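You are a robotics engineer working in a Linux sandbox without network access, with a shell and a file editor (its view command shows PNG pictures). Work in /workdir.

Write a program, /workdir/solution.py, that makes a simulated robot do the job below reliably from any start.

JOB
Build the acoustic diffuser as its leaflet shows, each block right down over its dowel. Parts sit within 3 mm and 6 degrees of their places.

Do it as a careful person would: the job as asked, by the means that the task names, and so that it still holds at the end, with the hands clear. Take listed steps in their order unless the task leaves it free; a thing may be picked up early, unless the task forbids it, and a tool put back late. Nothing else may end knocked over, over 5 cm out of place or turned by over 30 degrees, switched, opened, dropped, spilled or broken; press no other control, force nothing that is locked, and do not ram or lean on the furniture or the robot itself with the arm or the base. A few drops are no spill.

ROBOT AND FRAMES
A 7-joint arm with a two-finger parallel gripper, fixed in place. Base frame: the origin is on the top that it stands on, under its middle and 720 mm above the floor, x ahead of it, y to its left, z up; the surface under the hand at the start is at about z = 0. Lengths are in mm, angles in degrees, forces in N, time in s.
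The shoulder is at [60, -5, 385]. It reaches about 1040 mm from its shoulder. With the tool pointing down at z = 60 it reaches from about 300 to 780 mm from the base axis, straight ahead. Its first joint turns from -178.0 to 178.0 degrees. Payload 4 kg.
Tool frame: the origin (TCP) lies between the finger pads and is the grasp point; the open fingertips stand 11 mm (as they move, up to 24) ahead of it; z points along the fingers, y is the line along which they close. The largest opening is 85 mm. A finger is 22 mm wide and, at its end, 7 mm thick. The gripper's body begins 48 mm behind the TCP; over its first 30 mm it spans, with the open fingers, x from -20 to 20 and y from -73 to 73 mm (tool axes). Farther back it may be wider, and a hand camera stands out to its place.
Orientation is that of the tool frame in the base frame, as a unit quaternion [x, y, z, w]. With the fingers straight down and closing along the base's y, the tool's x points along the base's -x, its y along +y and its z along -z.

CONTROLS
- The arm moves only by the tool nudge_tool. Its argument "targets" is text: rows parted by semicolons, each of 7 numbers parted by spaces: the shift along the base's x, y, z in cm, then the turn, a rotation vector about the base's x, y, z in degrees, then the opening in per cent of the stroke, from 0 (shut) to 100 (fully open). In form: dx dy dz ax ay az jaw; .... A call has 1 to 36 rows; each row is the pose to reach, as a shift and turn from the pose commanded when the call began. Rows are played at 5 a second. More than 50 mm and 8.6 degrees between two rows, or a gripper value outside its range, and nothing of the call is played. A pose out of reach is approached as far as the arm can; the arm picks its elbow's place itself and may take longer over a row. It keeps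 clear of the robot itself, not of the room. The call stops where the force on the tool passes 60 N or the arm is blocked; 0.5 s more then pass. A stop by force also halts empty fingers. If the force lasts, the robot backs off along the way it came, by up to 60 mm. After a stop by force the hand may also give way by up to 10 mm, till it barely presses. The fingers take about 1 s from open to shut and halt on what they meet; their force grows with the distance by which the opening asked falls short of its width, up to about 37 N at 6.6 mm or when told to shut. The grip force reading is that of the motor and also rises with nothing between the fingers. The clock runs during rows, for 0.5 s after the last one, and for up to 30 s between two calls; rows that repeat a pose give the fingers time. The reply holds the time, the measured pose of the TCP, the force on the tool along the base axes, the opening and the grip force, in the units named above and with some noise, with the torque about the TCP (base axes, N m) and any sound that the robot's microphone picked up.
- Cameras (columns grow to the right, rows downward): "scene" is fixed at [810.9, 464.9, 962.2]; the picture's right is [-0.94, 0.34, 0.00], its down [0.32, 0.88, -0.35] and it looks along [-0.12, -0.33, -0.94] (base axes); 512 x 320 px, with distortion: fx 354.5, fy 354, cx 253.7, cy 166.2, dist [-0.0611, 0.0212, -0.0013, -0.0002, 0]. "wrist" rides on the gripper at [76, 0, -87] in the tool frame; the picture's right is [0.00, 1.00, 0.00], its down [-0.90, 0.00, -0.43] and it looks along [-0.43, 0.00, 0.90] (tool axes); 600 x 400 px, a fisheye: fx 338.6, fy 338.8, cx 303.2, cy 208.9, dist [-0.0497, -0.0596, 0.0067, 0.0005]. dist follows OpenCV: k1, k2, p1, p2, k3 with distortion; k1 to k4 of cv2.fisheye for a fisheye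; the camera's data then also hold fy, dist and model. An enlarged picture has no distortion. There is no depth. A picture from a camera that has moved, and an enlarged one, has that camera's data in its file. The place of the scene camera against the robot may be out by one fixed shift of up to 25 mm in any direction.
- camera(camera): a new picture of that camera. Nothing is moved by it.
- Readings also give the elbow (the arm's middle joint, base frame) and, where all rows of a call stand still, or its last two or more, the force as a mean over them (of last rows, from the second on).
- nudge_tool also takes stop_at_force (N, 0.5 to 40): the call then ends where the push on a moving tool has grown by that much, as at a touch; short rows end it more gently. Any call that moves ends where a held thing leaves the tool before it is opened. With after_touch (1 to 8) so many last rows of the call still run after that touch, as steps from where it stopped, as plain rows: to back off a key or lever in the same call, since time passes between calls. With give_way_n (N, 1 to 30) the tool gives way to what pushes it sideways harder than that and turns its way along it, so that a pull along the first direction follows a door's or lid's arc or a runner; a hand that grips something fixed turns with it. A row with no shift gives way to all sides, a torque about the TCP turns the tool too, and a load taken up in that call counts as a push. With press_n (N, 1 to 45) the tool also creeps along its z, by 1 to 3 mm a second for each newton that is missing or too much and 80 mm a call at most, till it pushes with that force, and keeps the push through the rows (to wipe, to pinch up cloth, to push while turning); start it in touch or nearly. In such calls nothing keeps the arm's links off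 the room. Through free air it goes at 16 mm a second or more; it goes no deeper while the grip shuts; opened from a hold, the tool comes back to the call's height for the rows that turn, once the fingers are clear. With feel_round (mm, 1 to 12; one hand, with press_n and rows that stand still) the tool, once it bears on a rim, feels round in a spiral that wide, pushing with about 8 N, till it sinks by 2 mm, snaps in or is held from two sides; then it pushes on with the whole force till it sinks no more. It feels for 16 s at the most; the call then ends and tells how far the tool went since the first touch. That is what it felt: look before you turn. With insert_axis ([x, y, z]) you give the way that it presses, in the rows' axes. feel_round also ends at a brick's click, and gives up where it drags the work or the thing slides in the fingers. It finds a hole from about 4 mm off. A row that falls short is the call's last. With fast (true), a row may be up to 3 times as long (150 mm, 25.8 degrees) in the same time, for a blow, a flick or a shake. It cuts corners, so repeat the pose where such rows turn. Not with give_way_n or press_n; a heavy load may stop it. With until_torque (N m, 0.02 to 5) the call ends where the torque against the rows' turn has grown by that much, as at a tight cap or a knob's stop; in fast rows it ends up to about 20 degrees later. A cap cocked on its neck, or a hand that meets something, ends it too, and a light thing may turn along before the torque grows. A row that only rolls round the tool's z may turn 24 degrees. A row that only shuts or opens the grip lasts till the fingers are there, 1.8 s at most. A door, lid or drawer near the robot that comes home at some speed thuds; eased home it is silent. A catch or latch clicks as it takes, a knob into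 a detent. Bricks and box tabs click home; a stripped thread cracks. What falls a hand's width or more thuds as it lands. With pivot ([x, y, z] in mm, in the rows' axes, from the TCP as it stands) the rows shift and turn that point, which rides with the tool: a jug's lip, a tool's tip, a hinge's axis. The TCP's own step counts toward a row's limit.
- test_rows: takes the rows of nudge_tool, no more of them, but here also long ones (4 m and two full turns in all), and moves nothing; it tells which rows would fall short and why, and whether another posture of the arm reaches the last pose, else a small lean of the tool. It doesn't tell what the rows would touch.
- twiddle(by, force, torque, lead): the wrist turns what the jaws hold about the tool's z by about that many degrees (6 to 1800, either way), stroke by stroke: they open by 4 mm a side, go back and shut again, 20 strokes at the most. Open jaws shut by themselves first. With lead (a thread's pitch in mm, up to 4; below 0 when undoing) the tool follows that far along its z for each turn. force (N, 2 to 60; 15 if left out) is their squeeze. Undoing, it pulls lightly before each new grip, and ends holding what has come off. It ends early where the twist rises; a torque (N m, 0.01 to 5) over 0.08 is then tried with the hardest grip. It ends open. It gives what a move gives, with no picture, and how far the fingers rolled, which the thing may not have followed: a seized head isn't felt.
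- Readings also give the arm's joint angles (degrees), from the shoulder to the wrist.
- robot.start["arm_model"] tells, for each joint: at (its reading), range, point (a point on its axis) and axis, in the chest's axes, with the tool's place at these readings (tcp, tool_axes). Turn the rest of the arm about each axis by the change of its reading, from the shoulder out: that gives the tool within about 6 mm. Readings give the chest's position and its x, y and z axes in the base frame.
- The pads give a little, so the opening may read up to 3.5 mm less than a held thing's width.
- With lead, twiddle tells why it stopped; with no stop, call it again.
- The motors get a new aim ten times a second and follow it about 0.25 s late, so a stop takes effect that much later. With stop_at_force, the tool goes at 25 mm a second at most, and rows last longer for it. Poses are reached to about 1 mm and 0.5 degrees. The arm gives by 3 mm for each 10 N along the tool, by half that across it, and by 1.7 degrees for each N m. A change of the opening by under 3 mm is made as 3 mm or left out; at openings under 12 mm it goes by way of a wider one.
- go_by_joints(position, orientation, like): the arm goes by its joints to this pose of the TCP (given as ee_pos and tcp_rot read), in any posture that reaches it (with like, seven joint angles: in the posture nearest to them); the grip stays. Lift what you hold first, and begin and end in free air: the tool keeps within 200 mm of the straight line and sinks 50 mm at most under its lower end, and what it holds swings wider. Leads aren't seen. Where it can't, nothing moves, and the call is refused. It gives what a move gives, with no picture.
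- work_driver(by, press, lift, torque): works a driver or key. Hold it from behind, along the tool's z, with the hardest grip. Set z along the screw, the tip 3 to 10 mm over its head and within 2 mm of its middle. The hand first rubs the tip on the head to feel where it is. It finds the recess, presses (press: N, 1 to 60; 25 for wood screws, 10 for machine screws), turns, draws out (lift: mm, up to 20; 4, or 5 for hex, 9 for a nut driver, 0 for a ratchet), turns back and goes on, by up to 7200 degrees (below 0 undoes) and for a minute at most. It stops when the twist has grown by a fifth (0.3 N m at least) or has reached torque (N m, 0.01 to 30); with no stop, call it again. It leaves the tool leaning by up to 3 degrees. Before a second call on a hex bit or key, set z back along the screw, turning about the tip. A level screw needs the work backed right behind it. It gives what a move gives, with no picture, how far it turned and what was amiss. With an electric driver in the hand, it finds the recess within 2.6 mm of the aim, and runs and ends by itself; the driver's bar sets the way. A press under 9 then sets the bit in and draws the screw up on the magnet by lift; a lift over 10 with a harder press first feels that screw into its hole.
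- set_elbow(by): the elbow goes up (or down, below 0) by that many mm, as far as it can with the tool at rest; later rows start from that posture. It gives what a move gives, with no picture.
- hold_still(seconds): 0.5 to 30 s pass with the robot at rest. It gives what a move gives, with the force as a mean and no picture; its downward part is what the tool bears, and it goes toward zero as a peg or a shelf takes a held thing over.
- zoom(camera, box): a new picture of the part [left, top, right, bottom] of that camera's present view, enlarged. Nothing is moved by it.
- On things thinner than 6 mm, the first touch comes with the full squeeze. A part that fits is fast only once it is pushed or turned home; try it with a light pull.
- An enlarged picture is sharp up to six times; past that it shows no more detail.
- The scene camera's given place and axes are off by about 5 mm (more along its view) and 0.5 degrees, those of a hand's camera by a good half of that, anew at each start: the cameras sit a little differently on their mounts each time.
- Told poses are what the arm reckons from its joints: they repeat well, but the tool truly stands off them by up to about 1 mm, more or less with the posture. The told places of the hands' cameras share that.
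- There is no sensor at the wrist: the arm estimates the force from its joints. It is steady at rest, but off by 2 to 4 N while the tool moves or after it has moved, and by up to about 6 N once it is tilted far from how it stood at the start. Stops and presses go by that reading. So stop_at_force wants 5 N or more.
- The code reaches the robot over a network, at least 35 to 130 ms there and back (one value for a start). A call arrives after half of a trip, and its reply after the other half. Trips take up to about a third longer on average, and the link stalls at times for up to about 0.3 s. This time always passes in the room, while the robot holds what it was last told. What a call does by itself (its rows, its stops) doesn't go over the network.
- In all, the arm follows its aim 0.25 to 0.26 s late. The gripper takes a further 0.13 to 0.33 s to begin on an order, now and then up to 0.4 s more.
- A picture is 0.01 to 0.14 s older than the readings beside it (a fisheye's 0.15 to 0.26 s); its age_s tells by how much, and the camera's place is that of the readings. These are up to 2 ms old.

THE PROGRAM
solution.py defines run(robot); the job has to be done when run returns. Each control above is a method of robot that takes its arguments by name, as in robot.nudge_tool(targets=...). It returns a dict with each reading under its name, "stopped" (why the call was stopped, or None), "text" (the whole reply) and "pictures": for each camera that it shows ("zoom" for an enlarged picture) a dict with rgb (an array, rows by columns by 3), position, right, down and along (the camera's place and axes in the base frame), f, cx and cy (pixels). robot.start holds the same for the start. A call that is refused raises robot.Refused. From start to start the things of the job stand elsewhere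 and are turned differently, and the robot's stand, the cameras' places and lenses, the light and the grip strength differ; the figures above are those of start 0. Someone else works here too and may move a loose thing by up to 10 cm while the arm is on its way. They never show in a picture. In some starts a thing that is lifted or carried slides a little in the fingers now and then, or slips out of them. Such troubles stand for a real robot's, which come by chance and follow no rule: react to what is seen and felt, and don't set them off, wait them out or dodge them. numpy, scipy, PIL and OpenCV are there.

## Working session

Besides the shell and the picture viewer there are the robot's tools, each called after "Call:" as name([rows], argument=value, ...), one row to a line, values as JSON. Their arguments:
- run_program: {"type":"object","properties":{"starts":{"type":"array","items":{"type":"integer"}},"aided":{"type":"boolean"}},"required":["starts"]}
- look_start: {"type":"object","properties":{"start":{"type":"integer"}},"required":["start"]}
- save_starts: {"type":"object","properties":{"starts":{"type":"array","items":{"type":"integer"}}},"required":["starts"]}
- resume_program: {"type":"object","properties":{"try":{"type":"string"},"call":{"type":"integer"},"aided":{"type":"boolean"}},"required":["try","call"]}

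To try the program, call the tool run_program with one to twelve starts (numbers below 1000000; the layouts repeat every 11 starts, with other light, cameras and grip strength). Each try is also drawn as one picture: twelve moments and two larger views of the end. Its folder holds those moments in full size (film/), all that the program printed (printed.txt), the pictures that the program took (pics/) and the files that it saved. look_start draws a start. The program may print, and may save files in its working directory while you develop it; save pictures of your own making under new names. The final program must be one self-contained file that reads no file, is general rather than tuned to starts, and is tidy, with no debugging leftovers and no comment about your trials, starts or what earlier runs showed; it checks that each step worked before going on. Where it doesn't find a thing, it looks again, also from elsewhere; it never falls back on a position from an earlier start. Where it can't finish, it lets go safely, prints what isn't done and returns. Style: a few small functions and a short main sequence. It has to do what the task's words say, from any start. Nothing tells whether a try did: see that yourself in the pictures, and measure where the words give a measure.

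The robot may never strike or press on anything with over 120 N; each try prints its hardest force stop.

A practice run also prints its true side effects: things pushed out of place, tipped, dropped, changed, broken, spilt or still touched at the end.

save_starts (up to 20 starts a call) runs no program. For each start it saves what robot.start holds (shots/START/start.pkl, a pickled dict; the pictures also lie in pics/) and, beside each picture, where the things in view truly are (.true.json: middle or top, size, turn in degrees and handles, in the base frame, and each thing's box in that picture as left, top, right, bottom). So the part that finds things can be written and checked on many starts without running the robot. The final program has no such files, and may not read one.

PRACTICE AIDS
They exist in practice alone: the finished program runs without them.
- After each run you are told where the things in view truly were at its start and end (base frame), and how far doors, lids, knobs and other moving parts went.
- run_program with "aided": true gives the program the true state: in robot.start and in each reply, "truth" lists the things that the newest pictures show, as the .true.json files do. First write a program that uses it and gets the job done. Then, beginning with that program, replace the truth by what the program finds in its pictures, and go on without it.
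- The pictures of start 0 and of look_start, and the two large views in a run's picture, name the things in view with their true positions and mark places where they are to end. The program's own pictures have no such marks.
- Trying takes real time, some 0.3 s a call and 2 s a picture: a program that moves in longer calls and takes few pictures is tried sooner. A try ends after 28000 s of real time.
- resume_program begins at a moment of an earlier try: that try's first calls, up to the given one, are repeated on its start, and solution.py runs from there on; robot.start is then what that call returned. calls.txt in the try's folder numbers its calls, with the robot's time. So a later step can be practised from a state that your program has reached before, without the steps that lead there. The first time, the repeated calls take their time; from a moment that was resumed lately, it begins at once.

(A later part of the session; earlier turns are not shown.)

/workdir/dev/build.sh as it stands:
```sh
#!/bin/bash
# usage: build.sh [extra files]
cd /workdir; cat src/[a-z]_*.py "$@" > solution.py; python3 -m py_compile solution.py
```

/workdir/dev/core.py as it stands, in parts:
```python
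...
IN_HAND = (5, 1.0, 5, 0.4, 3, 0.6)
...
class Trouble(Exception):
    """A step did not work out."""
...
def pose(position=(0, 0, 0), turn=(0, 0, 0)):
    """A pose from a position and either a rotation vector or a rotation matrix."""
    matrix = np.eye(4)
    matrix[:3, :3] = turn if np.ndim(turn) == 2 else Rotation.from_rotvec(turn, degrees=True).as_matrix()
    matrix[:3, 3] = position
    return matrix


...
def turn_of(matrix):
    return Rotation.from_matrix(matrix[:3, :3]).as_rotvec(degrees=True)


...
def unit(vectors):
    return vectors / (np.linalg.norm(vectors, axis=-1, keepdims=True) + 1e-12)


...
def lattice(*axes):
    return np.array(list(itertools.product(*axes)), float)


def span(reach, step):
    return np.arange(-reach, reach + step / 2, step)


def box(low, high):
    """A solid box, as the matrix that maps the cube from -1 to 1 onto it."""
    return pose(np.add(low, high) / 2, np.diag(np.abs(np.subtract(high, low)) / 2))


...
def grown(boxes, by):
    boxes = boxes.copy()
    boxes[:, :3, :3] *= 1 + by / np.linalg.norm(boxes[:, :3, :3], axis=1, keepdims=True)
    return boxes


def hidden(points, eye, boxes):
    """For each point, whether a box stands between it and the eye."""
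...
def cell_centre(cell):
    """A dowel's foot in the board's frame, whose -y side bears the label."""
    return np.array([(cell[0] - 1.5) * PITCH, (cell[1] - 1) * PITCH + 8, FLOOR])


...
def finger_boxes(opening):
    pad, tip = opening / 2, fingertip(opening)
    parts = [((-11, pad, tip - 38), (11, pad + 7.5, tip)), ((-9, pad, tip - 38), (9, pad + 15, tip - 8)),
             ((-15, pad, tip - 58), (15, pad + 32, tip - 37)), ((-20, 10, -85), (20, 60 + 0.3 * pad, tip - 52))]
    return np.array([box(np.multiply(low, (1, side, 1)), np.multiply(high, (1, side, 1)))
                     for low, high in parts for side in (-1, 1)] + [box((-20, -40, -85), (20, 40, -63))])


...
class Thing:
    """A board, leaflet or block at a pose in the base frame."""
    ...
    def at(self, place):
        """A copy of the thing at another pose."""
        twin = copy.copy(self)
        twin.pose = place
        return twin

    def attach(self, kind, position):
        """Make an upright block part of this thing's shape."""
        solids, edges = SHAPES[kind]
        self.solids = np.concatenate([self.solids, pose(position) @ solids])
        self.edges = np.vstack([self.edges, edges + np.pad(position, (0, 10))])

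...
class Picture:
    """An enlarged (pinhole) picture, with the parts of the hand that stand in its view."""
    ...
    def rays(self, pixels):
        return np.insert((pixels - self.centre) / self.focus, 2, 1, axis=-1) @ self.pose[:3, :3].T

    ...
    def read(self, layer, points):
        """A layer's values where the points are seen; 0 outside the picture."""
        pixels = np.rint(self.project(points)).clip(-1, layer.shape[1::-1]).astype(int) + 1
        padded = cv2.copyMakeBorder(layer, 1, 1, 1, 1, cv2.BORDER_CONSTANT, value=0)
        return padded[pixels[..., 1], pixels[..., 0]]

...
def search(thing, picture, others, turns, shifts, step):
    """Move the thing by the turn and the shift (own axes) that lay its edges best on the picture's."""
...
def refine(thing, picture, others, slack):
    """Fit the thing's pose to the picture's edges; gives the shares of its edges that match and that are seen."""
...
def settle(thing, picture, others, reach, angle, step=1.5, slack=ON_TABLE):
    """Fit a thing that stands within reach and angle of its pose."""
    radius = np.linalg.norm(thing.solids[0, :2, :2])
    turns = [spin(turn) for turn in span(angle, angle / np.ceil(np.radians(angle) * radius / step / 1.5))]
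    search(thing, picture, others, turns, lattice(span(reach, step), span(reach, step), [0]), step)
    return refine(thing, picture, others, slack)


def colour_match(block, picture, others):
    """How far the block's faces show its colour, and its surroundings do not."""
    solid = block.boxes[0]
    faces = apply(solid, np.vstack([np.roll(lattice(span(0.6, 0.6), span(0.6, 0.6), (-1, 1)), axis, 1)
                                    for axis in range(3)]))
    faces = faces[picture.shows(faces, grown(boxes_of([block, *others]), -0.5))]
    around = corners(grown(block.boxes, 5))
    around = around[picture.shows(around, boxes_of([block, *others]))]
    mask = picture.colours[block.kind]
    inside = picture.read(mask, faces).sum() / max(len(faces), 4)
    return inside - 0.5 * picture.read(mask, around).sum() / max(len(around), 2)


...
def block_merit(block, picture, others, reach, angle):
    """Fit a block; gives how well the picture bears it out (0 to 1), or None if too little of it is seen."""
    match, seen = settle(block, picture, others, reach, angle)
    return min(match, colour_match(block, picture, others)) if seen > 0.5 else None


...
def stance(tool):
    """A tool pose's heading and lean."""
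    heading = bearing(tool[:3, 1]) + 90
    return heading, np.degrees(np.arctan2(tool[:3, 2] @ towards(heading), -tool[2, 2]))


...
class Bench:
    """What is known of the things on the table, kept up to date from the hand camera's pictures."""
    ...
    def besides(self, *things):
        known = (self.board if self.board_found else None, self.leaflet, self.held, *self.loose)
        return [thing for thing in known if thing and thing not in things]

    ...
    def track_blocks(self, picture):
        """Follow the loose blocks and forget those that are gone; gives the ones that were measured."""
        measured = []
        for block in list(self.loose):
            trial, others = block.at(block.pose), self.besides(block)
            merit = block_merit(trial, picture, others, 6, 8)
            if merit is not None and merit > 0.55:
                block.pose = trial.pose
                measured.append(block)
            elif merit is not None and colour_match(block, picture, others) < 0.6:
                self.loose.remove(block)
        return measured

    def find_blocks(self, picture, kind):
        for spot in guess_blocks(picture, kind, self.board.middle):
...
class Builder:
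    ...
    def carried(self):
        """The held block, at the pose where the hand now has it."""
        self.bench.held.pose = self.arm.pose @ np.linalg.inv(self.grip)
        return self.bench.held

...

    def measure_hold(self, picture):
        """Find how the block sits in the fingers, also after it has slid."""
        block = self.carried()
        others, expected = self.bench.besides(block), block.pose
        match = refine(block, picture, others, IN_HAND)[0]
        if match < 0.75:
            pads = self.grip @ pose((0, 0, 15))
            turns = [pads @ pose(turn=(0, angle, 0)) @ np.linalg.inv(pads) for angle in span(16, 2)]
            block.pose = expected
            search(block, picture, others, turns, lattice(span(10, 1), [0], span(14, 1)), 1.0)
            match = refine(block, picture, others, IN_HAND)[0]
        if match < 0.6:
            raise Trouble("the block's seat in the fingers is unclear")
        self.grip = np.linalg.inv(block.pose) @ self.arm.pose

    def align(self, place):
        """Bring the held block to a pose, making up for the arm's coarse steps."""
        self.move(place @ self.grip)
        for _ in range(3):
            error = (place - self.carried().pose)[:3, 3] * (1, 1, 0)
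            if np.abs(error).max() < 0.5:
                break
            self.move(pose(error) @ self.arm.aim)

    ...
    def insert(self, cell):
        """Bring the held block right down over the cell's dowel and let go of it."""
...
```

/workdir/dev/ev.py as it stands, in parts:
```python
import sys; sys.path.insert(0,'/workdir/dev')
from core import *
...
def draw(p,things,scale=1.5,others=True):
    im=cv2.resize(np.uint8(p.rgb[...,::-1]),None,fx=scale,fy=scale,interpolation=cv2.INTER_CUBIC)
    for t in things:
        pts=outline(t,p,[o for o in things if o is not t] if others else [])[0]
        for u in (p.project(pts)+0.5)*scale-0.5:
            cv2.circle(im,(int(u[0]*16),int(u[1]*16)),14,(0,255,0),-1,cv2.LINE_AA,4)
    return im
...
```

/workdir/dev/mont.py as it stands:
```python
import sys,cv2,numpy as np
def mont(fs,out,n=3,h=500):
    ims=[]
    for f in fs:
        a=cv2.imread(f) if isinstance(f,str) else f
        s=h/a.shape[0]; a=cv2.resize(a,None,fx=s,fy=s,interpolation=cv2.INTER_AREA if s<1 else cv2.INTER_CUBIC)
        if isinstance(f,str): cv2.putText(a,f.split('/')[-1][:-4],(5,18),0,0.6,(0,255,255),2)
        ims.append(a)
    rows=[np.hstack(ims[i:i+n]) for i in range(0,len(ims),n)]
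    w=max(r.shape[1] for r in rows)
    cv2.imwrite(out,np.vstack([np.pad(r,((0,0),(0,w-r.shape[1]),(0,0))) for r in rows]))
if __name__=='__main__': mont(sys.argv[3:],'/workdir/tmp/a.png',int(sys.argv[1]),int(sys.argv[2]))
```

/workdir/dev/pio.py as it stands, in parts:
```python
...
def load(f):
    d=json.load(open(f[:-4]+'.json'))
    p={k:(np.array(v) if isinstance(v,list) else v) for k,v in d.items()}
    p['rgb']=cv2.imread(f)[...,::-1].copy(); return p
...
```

```bash
cd /workdir; cat >> dev/ev.py <<'E'
def recs(run):
    R=pickle.load(open(f'/workdir/runs/{run}/rec.pkl','rb'))
    fs=sorted(glob.glob(f'/workdir/runs/{run}/pics/*zoom.png'))
    for r,f in zip(R[::-1],fs[::-1]): r['file']=f
    return {r['n']:r for r in R}
def state(r):
    p=Picture(pio.load(r['file']),r['mount'],grown(r['tool']@finger_boxes(r['opening']),-0.5))
    b=Bench(Thing('board',r['board'])); b.leaflet=None if r['leaflet'] is None else Thing('leaflet',r['leaflet'])
    b.loose=[Thing(k,q) for k,q in r['loose']]; b.placed=dict(r['placed'])
    for c,k in b.placed.items(): b.board.attach(k,cell_centre(c))
    b.held=r['held'] and Thing(*r['held'])
    return p,b
E
cat > tmp/t7.py <<'E'
import sys; sys.path.insert(0,'dev')
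from ev import *
from mont import mont
R=recs('011_start7'); ims=[]
p,b=state(R[22]); ims.append(draw(p,b.besides(),1.1))
for t in b.loose:
    o=b.besides(t); tr=t.at(t.pose); r=settle(tr,p,o,6,8)
    if r[1]>0: print(t.kind,t.middle,r,colour_match(t,p,o))
fs=sorted(glob.glob('runs/011_start7/pics/*zoom.png'))
r=dict(R[22]); r['file']=fs[5]; d=pio.load(fs[5]); p=Picture(d,r['mount'])
ims.append(draw(p,b.besides(),1.1))
for t in b.loose:
    o=b.besides(t); tr=t.at(t.pose); r=settle(tr,p,o,6,8)
    if r[1]>0: print(t.kind,t.middle,r,colour_match(t,p,o))
mont(ims,'tmp/a.png',2,660)
E
python3 tmp/t7.py
```

```text
medium [479.04 210.61  38.96] (np.float64(0.5394736842105263), np.float64(0.5066666666666667)) 0.41666666
short [596.79 352.3   14.94] (np.float64(0.975), np.float64(1.0)) 0.9375
low [514.77 342.87  27.25] (np.float64(0.9090909090909091), np.float64(0.2619047619047619)) 0.6
medium [678.11 274.52  39.67] (np.float64(0.9885057471264368), np.float64(0.58)) 0.875
short [801.79 -26.12  14.23] (np.float64(0.9101123595505618), np.float64(0.8725490196078431)) 0.96
low [759.34  27.32  27.54] (np.float64(0.8888888888888888), np.float64(1.0)) 0.8518519
medium [479.04 210.61  38.96] (np.float64(0.9133333333333333), np.float64(1.0)) 0.8544973
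tall [702.23 -16.87  51.77] (np.float64(0.8531073446327684), np.float64(1.0)) 0.8915344
short [798.72 228.73  14.8 ] (np.float64(0.8823529411764706), np.float64(1.0)) 0.9285714
short [596.79 352.3   14.94] (np.float64(0.8627450980392157), np.float64(1.0)) 0.9285714
low [514.77 342.87  27.25] (np.float64(0.9523809523809523), np.float64(1.0)) 0.8915344
low [454.74 310.09  27.56] (np.float64(1.0), np.float64(1.0)) 1.0
medium [678.11 274.52  39.67] (np.float64(0.9821428571428571), np.float64(1.0)) 0.7407407
tall [414.99 253.89  52.  ] (np.float64(0.9349112426035503), np.float64(0.9548022598870056)) 0.9166667
tall [649.18 -78.37  51.37] (np.float64(0.5649717514124294), np.float64(1.0)) 0.52380955
medium [ 736.45 -115.05   39.66] (np.float64(0.10185185185185185), np.float64(0.72)) 0.0
```

View /workdir/tmp/a.png

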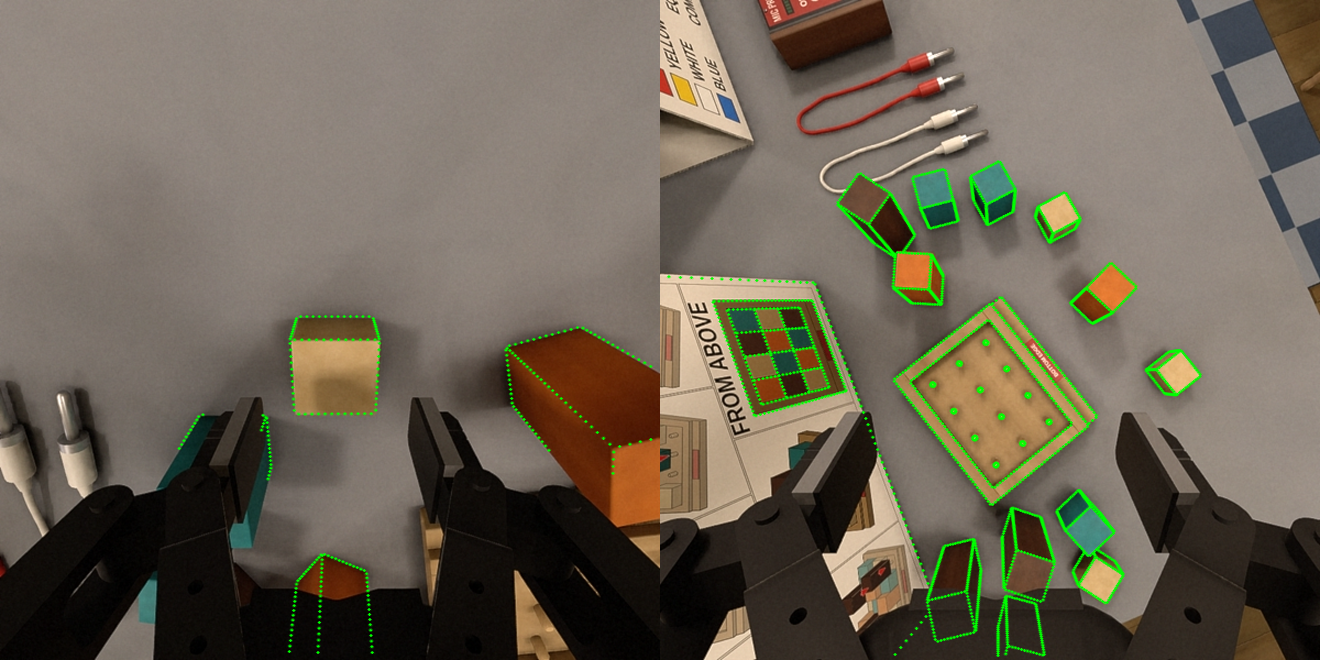

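```bash
cd /workdir; python3 - <<'E'
s=open('src/a_head.py').read()
s=s.replace("[box((-20, -40, -85), (20, 40, -63))]","[box((-32, -42, -85), (32, 42, -61))]")
open('src/a_head.py','w').write(s)
s=open('src/d_bench.py').read()
old=s[s.index("            trial, others = block.at(block.pose), self.besides(block)"):s.index("        return measured\n\n    def find_blocks")]
new='''            others = self.besides(block)
            for reach, angle, needed in ((5, 6, 0.6), (21, 45, 0.7)):
                trial = block.at(block.pose)
                merit = block_merit(trial, picture, others, reach, angle)
                if merit is None:
                    break
                if merit > needed:
                    block.pose = trial.pose
                    measured.append(block)
                    break
            else:
                if colour_match(block, picture, others) < 0.45:
                    self.loose.remove(block)
'''
s=s.replace(old,new)
open('src/d_bench.py','w').write(s)
E
cat src/[a-z]_*.py > dev/core.py
cat > tmp/t8.py <<'E'
import sys; sys.path.insert(0,'dev')
from ev import *
from mont import mont
R=recs('011_start7'); ims=[]
for n in (22,18):
    p,b=state(R[n])
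    px=lattice(range(0,600,3),range(0,600,3)); pts=p.eye+400*unit(p.rays(px))
    h=hidden(pts,p.eye,p.hand).reshape(200,200).T
    im=np.uint8(255*(p.rgb[...,::-1]/255)**0.6).copy()
    cs,_=cv2.findContours(cv2.resize(np.uint8(h),(600,600),interpolation=0),cv2.RETR_LIST,1); cv2.drawContours(im,cs,-1,(0,255,0),1); ims.append(im)
mont(ims,'tmp/a.png',2,600)
E
python3 tmp/t8.py; dev/build.sh dev/log1.py
```

```text
(no output)
```

View /workdir/tmp/a.png

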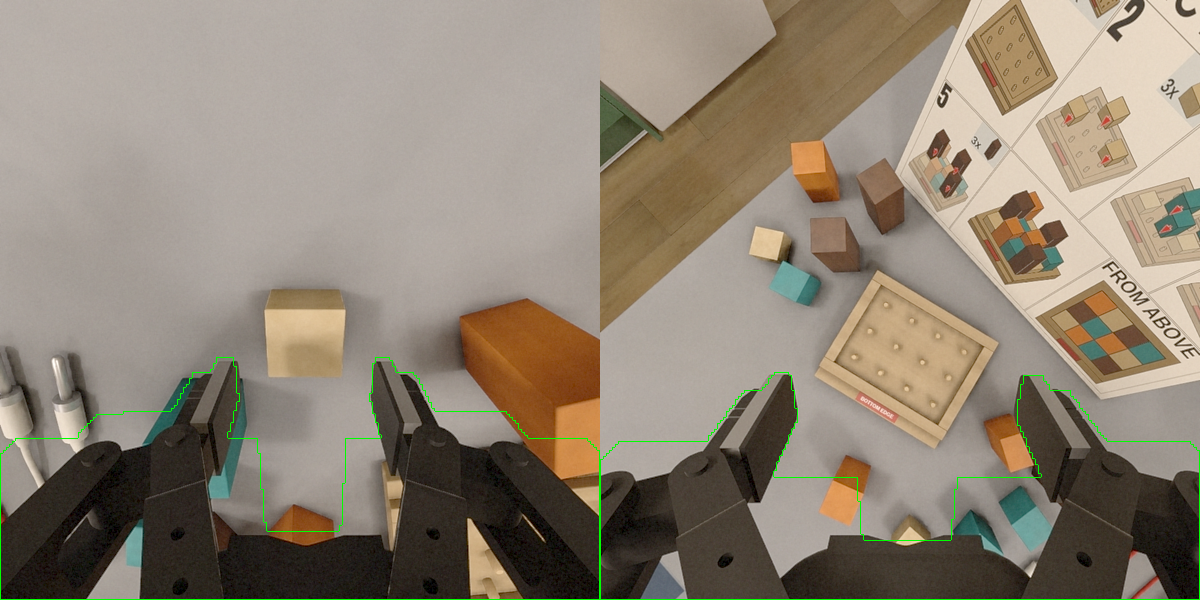

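Call:
run_program(starts=[7], aided=true)

```text
start 7: the program ran to its end; ended at 453 s after 275 calls; force stops 0; side effects: none; picture: runs/012_start7/film.png
truly, at the start (base frame, mm): diffuser board middle [612.0, 119.0, 17.0], turned 151.0 degrees; short diffuser block middle [797.0, 230.0, 15.0], turned 150.0 degrees; short diffuser block middle [596.0, 354.0, 15.0], turned -38.0 degrees; short diffuser block middle [801.0, -24.0, 15.0], turned -10.0 degrees; low diffuser block middle [514.0, 344.0, 28.0], turned -129.0 degrees; low diffuser block middle [759.0, 29.0, 28.0], turned 65.0 degrees; low diffuser block middle [453.0, 310.0, 28.0], turned 128.0 degrees; medium diffuser block middle [677.0, 277.0, 40.0], turned 159.0 degrees; medium diffuser block middle [736.0, -113.0, 40.0], turned 98.0 degrees; medium diffuser block middle [479.0, 212.0, 40.0], turned -70.0 degrees; tall diffuser block middle [649.0, -77.0, 53.0], turned 126.0 degrees; tall diffuser block middle [414.0, 254.0, 53.0], turned -10.0 degrees; tall diffuser block middle [702.0, -15.0, 53.0], turned -175.0 degrees; diffuser leaflet middle [424.0, -54.0, 133.0], turned 135.0 degrees
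truly, at the end (base frame, mm): diffuser board middle [612.0, 119.0, 17.0], turned 151.0 degrees; short diffuser block middle [607.0, 69.0, 35.0], turned 61.0 degrees; short diffuser block middle [557.0, 140.0, 35.0], turned -29.0 degrees; short diffuser block middle [679.0, 119.0, 35.0], turned -28.0 degrees; low diffuser block middle [611.0, 156.0, 48.0], turned 151.0 degrees; low diffuser block middle [539.0, 106.0, 48.0], turned 61.0 degrees; low diffuser block middle [626.0, 103.0, 48.0], turned 151.0 degrees; medium diffuser block middle [641.0, 50.0, 60.0], turned 152.0 degrees; medium diffuser block middle [591.0, 122.0, 60.0], turned 151.0 degrees; medium diffuser block middle [645.0, 137.0, 60.0], turned 151.0 degrees; tall diffuser block middle [576.0, 175.0, 73.0], turned 151.0 degrees; tall diffuser block middle [660.0, 84.0, 73.0], turned -28.0 degrees; tall diffuser block middle [573.0, 88.0, 73.0], turned -119.0 degrees; diffuser leaflet middle [424.0, -54.0, 133.0], turned 135.0 degrees
```

```bash
cd /workdir; sed -n 8,200p runs/012_start7/log.txt | cut -c1-200 | awk 'NR<=45 || NR>135'
```

```text
    [20 37s] hold change [ 0.42 -0.78  0.02 -0.03  0.6  -0.13] m [1.   0.85]
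[20 37s] INSERT (3, 1)
    [22 41s] hold change [-0.89 -0.22 -0.55 -0.05  0.33 -0.03] m [0.99 0.85]
    [22 41s] board True [-0.5  -0.19 -0.66 -0.23 -0.06  0.04] m [0.99 0.74]
    [24 42s] hold change [ 0.13  0.03  0.84 -0.   -0.01 -0.08] m [0.97 0.85]
    [24 42s] board True [-0.26 -0.04  0.15 -0.05  0.09  0.02] m [1.   0.58]
    [28 46s] align err [-0.27  0.46  0.35  0.12  0.1  -0.29]
    [29] STOP stopped in row 13: the force on the tool changed by as much as was asked; the commanded pose now lies on the row's line, as far along as the tool got pos [556.8, 139.3, 53.7] F [-0.9, 0.
    [29 49s] lower 23.0 False z 20.6 F [-0.9  0.9  1.5]
[31 51s] PLACED (3, 1)
[31 51s] PICK short(798.0,227.9,-0.1/60.4) lean 15 roll 43
    [33 55s] board False [ 0. -0.  0.  0.  0. -0.] m [1.   0.06]
    [35 56s] board False [ 0. -0.  0.  0.  0. -0.] m [0. 0.]
    [37 62s] lower 28.0 True z 34.9 F [-0.4  0.3 -0.4]
    [39 63s] hold change [ 0.03 -0.92  0.55  0.05 -0.12 -0.02] m [0.91 0.88]
[39 63s] INSERT (1, 2)
    [41 68s] hold change [ 1.06 -0.48  0.27 -0.02  0.16  0.08] m [0.99 0.86]
    [41 68s] board True [-0.26  0.18  0.01 -0.04 -0.11 -0.07] m [0.98 0.59]
    [43 69s] hold change [-0.41  0.6  -0.37 -0.06 -0.25  0.06] m [0.94 0.88]
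    [43 69s] board True [ 0.92 -0.26 -0.2   0.02 -0.03  0.09] m [0.98 0.51]
    [44 70s] align err [ 0.48  0.05  0.4  -0.05 -0.01 -0.03]
    [45] STOP stopped in row 13: the force on the tool changed by as much as was asked; the commanded pose now lies on the row's line, as far along as the tool got pos [603.0, 70.8, 55.2] F [-0.9, -0.
    [45 74s] lower 23.0 False z 20.0 F [-0.9 -0.4  2.3]
[47 76s] PLACED (1, 2)
[47 76s] PICK short(801.4,-25.9,-0.4/-9.7) lean 8 roll -8
    [49 79s] board False [0. 0. 0. 0. 0. 0.] m [0. 0.]
    [51 80s] board False [0. 0. 0. 0. 0. 0.] m [0. 0.]
    [53 86s] lower 28.0 True z 34.4 F [-0.3  0.7  0.2]
[55] TROUBLE in measure_hold: the block's seat in the fingers is unclear
[55 87s] SET_DOWN
[57] TROUBLE in measure_hold: the block's seat in the fingers is unclear
[57 92s] SET_DOWN
[59] TROUBLE in measure_hold: the block's seat in the fingers is unclear
[59 94s] SET_DOWN
[61] TROUBLE in measure_hold: the block's seat in the fingers is unclear
[61 96s] SET_DOWN
[63] TROUBLE in measure_hold: the block's seat in the fingers is unclear
[63 98s] SET_DOWN
    [64] STOP stopped in row 4: the held thing left the tool; the commanded pose is now the measured one pos [596.6, 352.2, 145.1] F [0.0, 0.7, -0.3] open 2.8
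    [64] heard: thud
[64] TROUBLE in travel: the block slipped out of the fingers
[64 100s] SURVEY True True True ['short']
    [70 114s] gone [] new ['short(599.3,353.0,-0.1/33.2)'] moved []
[70 114s] PICK short(599.3,353.0,-0.1/33.2) lean 0 roll 0
    [72 119s] board False [-0.  0. -0.  0. -0.  0.] m [1.   0.18]
    [186 298s] lower 22.3 True z 19.7 F [-2.7 -1.1  5.8]
[188 300s] PLACED (2, 1)
[188 300s] PICK medium(479.8,211.7,-0.5/109.7) lean -0 roll 83
    [194 310s] lower 28.0 True z 83.6 F [-1.   1.   0.2]
    [196 312s] hold change [ 0.2  -0.34 -0.23 -0.06  0.11 -0.04] m [0.84 0.95]
[196 312s] INSERT (1, 0)
    [198 318s] hold change [ 0.98 -0.66 -0.13 -0.08 -0.22 -0.09] m [0.92 0.79]
    [198 318s] board True [ 0.59  0.31 -0.2  -0.1  -0.01  0.05] m [0.89 0.65]
    [200 319s] hold change [-0.08  0.23  0.32  0.04  0.09  0.01] m [0.88 0.91]
    [200 319s] board True [ 0.05 -0.31 -0.69  0.01 -0.03  0.03] m [0.9  0.65]
    [202 322s] align err [-0.07  0.35 -0.15  0.07  0.03 -0.08]
    [203 329s] lower 66.0 True z 37.8 F [-0.6  0.2 -0.1]
    [204 329s] hold change [-0.21 -0.2  -0.33  0.05  0.05 -0.02] m [0.98 0.79]
    [204 329s] board True [-0.16  0.11  0.83  0.03  0.17 -0.02] m [0.88 0.61]
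    [205 331s] align err [ 0.2   0.31  0.21  0.15  0.25 -0.08]
    [206 334s] lower 22.9 True z 19.9 F [-4.6 -0.3  7.1]
[208 336s] PLACED (1, 0)
[208 336s] PICK tall(649.1,-78.1,-0.8/35.2) lean 0 roll 43
    [214 349s] lower 27.6 True z 107.6 F [-0.9  0.5  0.2]
    [216 350s] hold change [ 0.31 -0.27  0.33  0.32 -0.07  0.02] m [0.97 0.91]
[216 350s] INSERT (3, 0)
    [218 354s] hold change [-0.57 -0.17 -0.19 -0.03  0.25  0.  ] m [1.   0.68]
    [218 354s] board True [ 0.36  0.31  1.01 -0.01 -0.02 -0.13] m [0.93 0.7 ]
    [220 356s] hold change [ 0.16  0.02  0.65  0.06 -0.09  0.05] m [0.96 0.88]
    [220 356s] board True [ 0.06 -0.25  0.08 -0.04 -0.03  0.02] m [0.93 0.64]
    [224 360s] align err [ 0.09  0.08 -0.86 -0.1  -0.04  0.04]
    [225 368s] lower 66.0 True z 38.7 F [-0.1  0.4  0.3]
    [226 368s] hold change [-0.22 -0.08 -0.14 -0.11 -0.08 -0.01] m [0.97 0.91]
    [226 368s] board True [ 0.12  0.27 -0.33 -0.11  0.04 -0.01] m [0.92 0.53]
    [227 369s] align err [ 0.2  -0.14 -0.83 -0.17 -0.01  0.04]
    [228 372s] lower 22.1 True z 19.9 F [-3.  -1.6  7.1]
[230 375s] PLACED (3, 0)
[230 375s] PICK tall(702.5,-16.9,-0.9/4.5) lean 0 roll 6
    [236 386s] lower 28.0 True z 107.1 F [-1.5  0.9 -0.8]
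    [238 388s] hold change [ 0.52 -0.82  0.99  0.1  -0.17  0.04] m [0.95 0.91]
[238 388s] INSERT (2, 2)
    [240 392s] hold change [-0.6  -0.06 -0.76 -0.11  0.35  0.02] m [1.   0.55]
    [240 392s] board True [-1.35  0.13  0.58 -0.06  0.18 -0.14] m [0.93 0.93]
    [242 393s] hold change [-0.05  0.11  0.41 -0.   -0.27  0.  ] m [1.   0.77]
    [242 393s] board True [ 0.64  0.06 -0.18 -0.   -0.08  0.01] m [0.93 0.9 ]
    [244 395s] align err [ 0.36  0.16 -0.47 -0.22 -0.07  0.1 ]
    [245 403s] lower 66.0 True z 38.3 F [-0.4  0.2  0.3]
    [246 403s] hold change [-0.23 -0.18  0.57  0.03  0.36  0.05] m [0.99 0.52]
    [246 403s] board True [-0.25 -0.34  0.6   0.    0.09  0.02] m [0.92 0.89]
    [248 405s] align err [ 0.15  0.07 -0.49 -0.1   0.29  0.14]
    [249] STOP stopped in row 13: the force on the tool changed by as much as was asked; the commanded pose now lies on the row's line, as far along as the tool got pos [572.9, 86.9, 127.0] F [-1.1, -
    [249 409s] lower 22.3 False z 19.8 F [-1.1 -0.9  1.8]
[251 411s] PLACED (2, 2)
[251 411s] PICK tall(415.7,253.2,-0.2/79.9) lean 0 roll 44
    [255 417s] board False [ 0.  0.  0. -0. -0.  0.] m [0.86 0.15]
    [257 422s] lower 28.0 True z 109.3 F [-1.3  0.1 -0.6]
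    [259 424s] hold change [ 0.2  -0.64 -1.    0.23  0.01 -0.08] m [0.95 0.91]
[259 424s] INSERT (0, 1)
    [261 428s] hold change [-0.18  0.2   0.08 -0.03  0.06 -0.01] m [0.92 0.78]
    [261 428s] board True [-0.68 -1.03  0.01 -0.24  0.14  0.15] m [0.88 0.87]
    [263 430s] hold change [ 0.26 -0.19 -0.3   0.02 -0.06 -0.07] m [0.99 0.82]
    [263 430s] board True [ 0.05 -0.54 -0.25 -0.02  0.01 -0.03] m [0.87 0.82]
    [267 434s] align err [ 0.72 -0.06  0.11 -0.    0.33  0.21]
```

```bash
cd /workdir; cat > dev/show.py <<'E'
import sys; sys.path.insert(0,'/workdir/dev')
from ev import *
from mont import mont
run=sys.argv[1]; R=recs(run); ims=[]
raw='raw' in sys.argv
for n in [int(a) for a in sys.argv[2:] if a.isdigit()]:
    p,b=state(R[n]); im=draw(p,[] if raw else b.besides(),1.0); cv2.putText(im,str(n),(5,22),0,0.8,(0,255,255),2); ims.append(im)
mont(ims,'/workdir/tmp/a.png',3 if len(ims)!=4 else 2,600 if len(ims)<=3 else 500)
E
python3 dev/show.py 012_start7 51 55 57 59 63 70 2>&1 | tail -3;  python3 dev/show.py 012_start7 49 51 55 57 63 70; sed -n 45,62p runs/012_start7/log.txt | cut -c1-200
```

```text
[63 98s] SET_DOWN
    [64] STOP stopped in row 4: the held thing left the tool; the commanded pose is now the measured one pos [596.6, 352.2, 145.1] F [0.0, 0.7, -0.3] open 2.8
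    [64] heard: thud
[64] TROUBLE in travel: the block slipped out of the fingers
[64 100s] SURVEY True True True ['short']
    [70 114s] gone [] new ['short(599.3,353.0,-0.1/33.2)'] moved []
[70 114s] PICK short(599.3,353.0,-0.1/33.2) lean 0 roll 0
    [72 119s] board False [-0.  0. -0.  0. -0.  0.] m [1.   0.18]
    [74 120s] board False [-0.  0. -0.  0. -0.  0.] m [0. 0.]
    [76 126s] lower 28.0 True z 33.5 F [0.  1.  1.2]
    [78 127s] hold change [ 0.48 -0.33  0.95 -0.04  0.38 -0.18] m [0.68 0.93]
[78 127s] INSERT (0, 0)
    [80 131s] hold change [-0.5  -0.66 -0.99  0.02 -0.32 -0.11] m [0.87 0.85]
    [80 131s] board True [ 0.41  0.96 -0.46 -0.05 -0.   -0.03] m [0.96 0.52]
    [82 133s] hold change [ 0.17 -0.12  0.17  0.01  0.79 -0.01] m [0.96 0.85]
    [82 133s] board True [ 0.88  0.37 -0.93 -0.03 -0.02 -0.06] m [0.98 0.42]
    [84 135s] align err [-0.01  0.23 -0.3   0.01  0.02  0.08]
    [85] STOP stopped in row 13: the force on the tool changed by as much as was asked; the commanded pose now lies on the row's line, as far along as the tool got pos [678.3, 118.2, 53.7] F [-1.0, 1.
```

View /workdir/tmp/a.png

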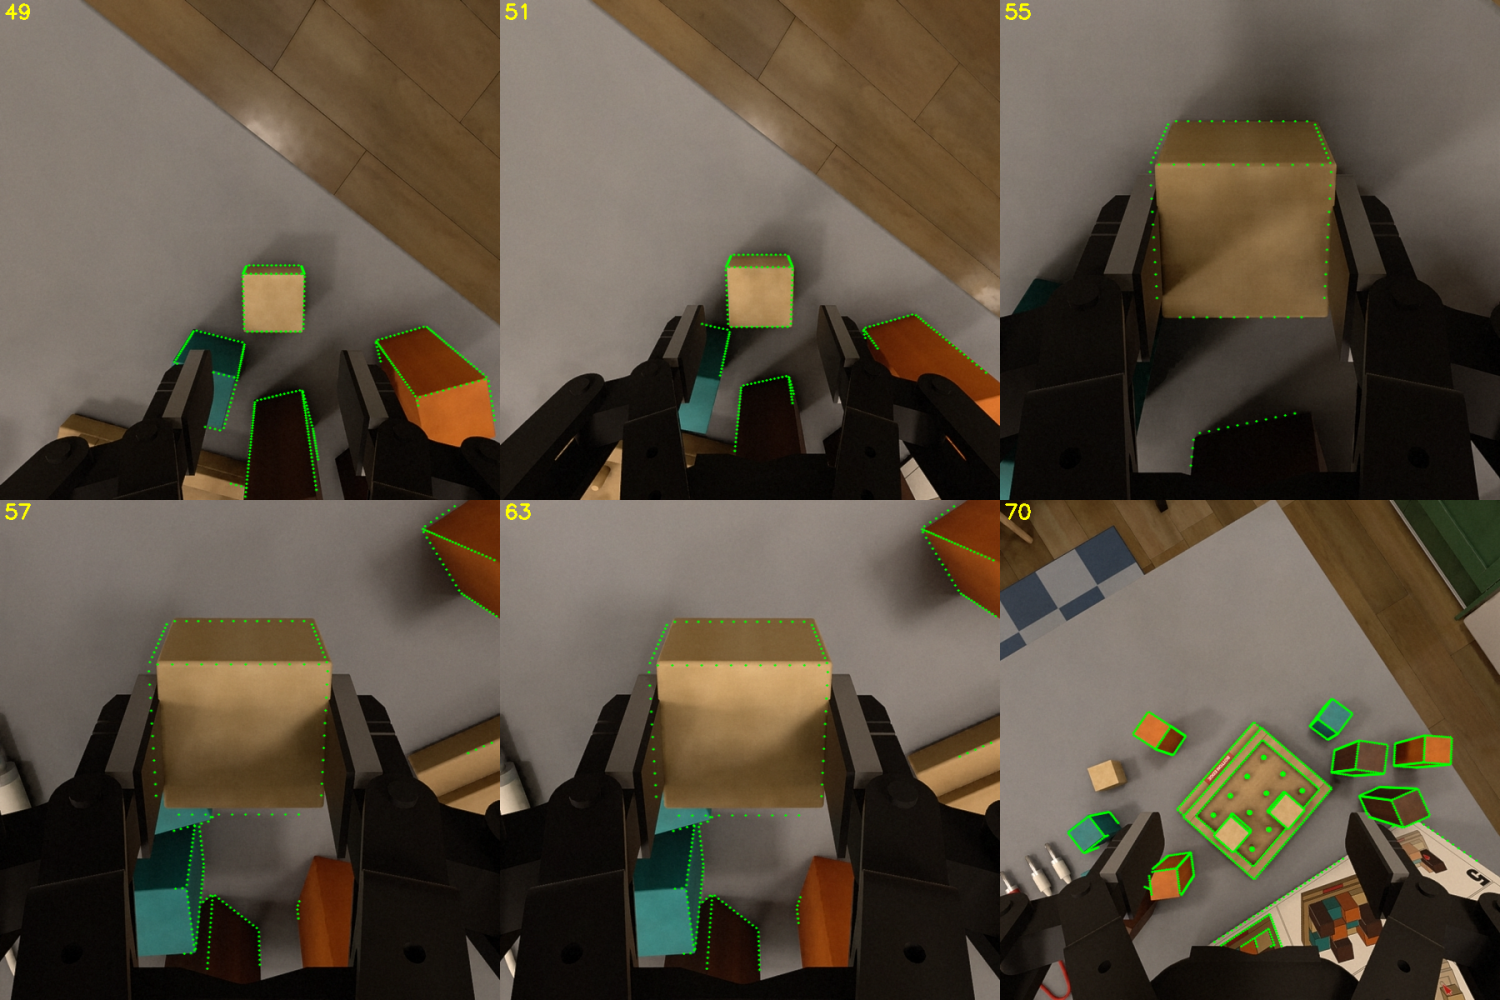

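```bash
cd /workdir; python3 - <<'E'
s=open('src/f_skills.py').read()
a=s.index('    def measure_hold(self, picture):'); b=s.index('    def align(self, place):')
s=s[:a]+'''    def measure_hold(self, picture):
        """Find how the block sits in the fingers, also after it has slid."""
        block = self.carried()
        if fit_held(block, self.grip, picture, self.bench.besides(block)) < 0.6:
            raise Trouble("the block's seat in the fingers is unclear")
        self.grip = np.linalg.inv(block.pose) @ self.arm.pose

'''+s[b:]
open('src/f_skills.py','w').write(s)
s=open('src/b_vision.py').read()
s=s.replace('''def colour_match(''','''def fit_held(block, grip, picture, others):
    """Fit a block that may have slid or swung between the pads; gives the share of its edges that match."""
    pads, fits = grip @ pose((0, 0, 15)), []
    for angles, reach, step in (([0], 2.5, 0.5), (span(16, 2), 12, 1.0)):
        trial = block.at(block.pose)
        turns = [pads @ pose(turn=(0, angle, 0)) @ np.linalg.inv(pads) for angle in angles]
        search(trial, picture, others, turns, lattice(span(reach, step), span(2, step), span(reach, step)), step)
        fits.append((refine(trial, picture, others, IN_HAND)[0], trial.pose))
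        if fits[-1][0] > 0.8:
            break
    match, block.pose = max(fits, key=lambda entry: entry[0])
    return match


def colour_match(''')
open('src/b_vision.py','w').write(s)
E
cat src/[a-z]_*.py > dev/core.py
cat > tmp/t9.py <<'E'
import sys; sys.path.insert(0,'dev')
from ev import *
from mont import mont
R=recs(sys.argv[1]); ims=[]; last=None
for n,r in R.items():
    if not r['held']: last=None; continue
    p,b=state(r)
    if last is None: last=r['grip']; print(r['held'][0],'lean %.0f'%stance(last)[1])
    h=b.held.at(r['tool']@np.linalg.inv(last)); t0=time.time()
    m=fit_held(h,last,p,b.besides(b.held))
    d=last@np.linalg.inv(r['tool'])@h.pose
    print('  ',n,'%.2f'%m,d[:3,3],turn_of(d),'%.2f'%(time.time()-t0))
    if n in (55,78,82,196): ims.append(draw(p,[h],2)[200:1000,200:1000])
mont(ims,'tmp/a.png',2,700)
E
python3 tmp/t9.py 012_start7
```

```text
short lean 0
   20 1.00 [ 0.44 -0.84  0.03] [-0.08  0.58 -0.05] 0.09
   22 0.99 [-0.48 -1.02 -0.54] [-0.07  0.88 -0.07] 0.08
   24 0.99 [-0.33 -0.98  0.29] [-0.03  0.87 -0.13] 0.07
short lean 15
   39 0.94 [ 0.03 -0.95  0.56] [ 0.01 -0.11  0.  ] 0.08
   41 0.99 [ 1.09 -1.43  0.82] [-0.03  0.06  0.09] 0.07
   43 0.94 [ 0.67 -0.75  0.33] [-0.02 -0.39  0.04] 0.07
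short lean 8
   55 0.99 [-0.1  -1.03  0.1 ] [0.05 0.53 0.04] 0.07
   57 0.94 [ 0.01 -1.15 -2.59] [ 0.04 -0.57 -0.03] 0.08
   59 0.93 [ 0.1  -1.08 -2.7 ] [ 0.03 -0.59 -0.04] 0.07
   61 0.93 [ 0.1  -1.15 -2.71] [ 0.04 -0.61 -0.04] 0.08
   63 0.94 [ 0.17 -1.13 -2.71] [ 0.04 -0.58 -0.03] 0.07
short lean 0
   78 0.96 [-0.23 -1.06  0.15] [0.01 0.59 0.  ] 0.08
   80 0.82 [-0.07 -1.04 -0.05] [-0.02  0.14 -0.09] 0.08
   82 0.97 [ 0.13 -1.16  0.12] [-0.02  0.81 -0.1 ] 0.08
low lean 0
   95 0.87 [ 0.18 -0.79  0.35] [ 0.01 -0.32  0.06] 0.08
   97 1.00 [ 0.88 -1.06 -0.22] [ 0.    0.13 -0.07] 0.08
   99 0.98 [ 0.89 -0.8  -0.17] [-0.01 -0.13 -0.03] 0.08
   103 0.97 [ 0.94 -0.92 -0.26] [-0.06 -0.15  0.02] 0.08
low lean 0
   117 0.96 [ 0.38 -0.99  0.45] [-0.04 -0.97 -0.09] 0.08
   119 1.00 [-0.07 -1.23  0.23] [-0.12  0.15 -0.09] 0.07
   121 1.00 [-0.21 -1.07  0.16] [-0.12  0.24 -0.12] 0.08
   124 0.98 [-0.06 -0.88  0.36] [-0.1   0.14 -0.05] 0.07
low lean 0
   136 0.98 [ 0.24 -1.15  0.29] [ 0.01 -0.89 -0.01] 0.08
   138 0.95 [-0.34 -0.9  -3.76] [-0.02  0.75  0.03] 0.08
   140 0.93 [-0.22 -1.1  -3.7 ] [-0.03  0.79 -0.07] 0.07
   143 0.94 [-0.47 -0.88 -3.96] [-0.06  0.84 -0.1 ] 0.90
medium lean 0
   156 0.93 [ 1.05 -1.04  1.97] [ 0.04 -0.55 -0.01] 0.08
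   158 1.00 [ 0.9  -0.82  1.86] [-0.03  0.13 -0.03] 0.07
   160 0.99 [ 1.06 -1.05  1.91] [-0.06  0.26 -0.12] 0.07
   163 0.94 [ 0.79 -1.    2.2 ] [ 0.05  0.33 -0.03] 0.07
medium lean 0
   175 0.93 [ 0.53 -0.63  1.8 ] [ 0.16 -0.12  0.01] 0.08
   177 0.99 [ 0.09 -0.58  1.61] [ 0.12  0.08 -0.04] 0.08
   179 0.99 [ 0.18 -0.92  1.66] [ 0.08 -0.12 -0.03] 0.08
   183 1.00 [-1.   -1.06 -2.72] [-0.03  0.75  0.02] 0.07
medium lean 0
   196 0.84 [ 0.2  -0.35 -0.24] [-0.08  0.11 -0.02] 0.07
   198 0.97 [ 1.02 -1.   -0.81] [-0.11  0.13 -0.06] 0.07
   200 0.91 [ 1.09 -0.75 -0.04] [-0.08 -0.02 -0.06] 0.08
   204 0.97 [ 0.87 -0.98 -0.39] [-0.03  0.04  0.02] 0.07
tall lean 0
   216 0.97 [ 0.31 -0.28  0.33] [ 0.31 -0.07  0.05] 0.08
   218 1.00 [-0.26 -0.47  0.14] [0.25 0.19 0.03] 0.07
   220 0.96 [-0.1  -0.46  0.79] [0.31 0.1  0.09] 0.07
   226 0.97 [-0.33 -0.51  0.64] [0.2  0.03 0.02] 0.07
tall lean 0
   238 0.95 [ 0.52 -0.84  1.  ] [ 0.09 -0.16  0.08] 0.08
   240 1.00 [-0.09 -0.88  0.16] [-0.03  0.2   0.04] 0.06
   242 1.00 [-0.12 -0.75  0.65] [-0.01 -0.09  0.  ] 0.07
   246 0.99 [-0.38 -0.96  1.22] [0.   0.29 0.09] 0.06
tall lean 0
   259 0.96 [ 0.2  -0.67 -1.01] [ 0.22  0.01 -0.03] 0.07
   261 0.90 [-0.15 -0.52 -1.53] [ 0.15  0.18 -0.01] 0.08
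   263 0.99 [ 0.25 -0.72 -1.25] [ 0.15  0.05 -0.04] 0.08
   269 0.82 [ 0.37 -0.37 -0.79] [ 0.17  0.21 -0.06] 0.08
```

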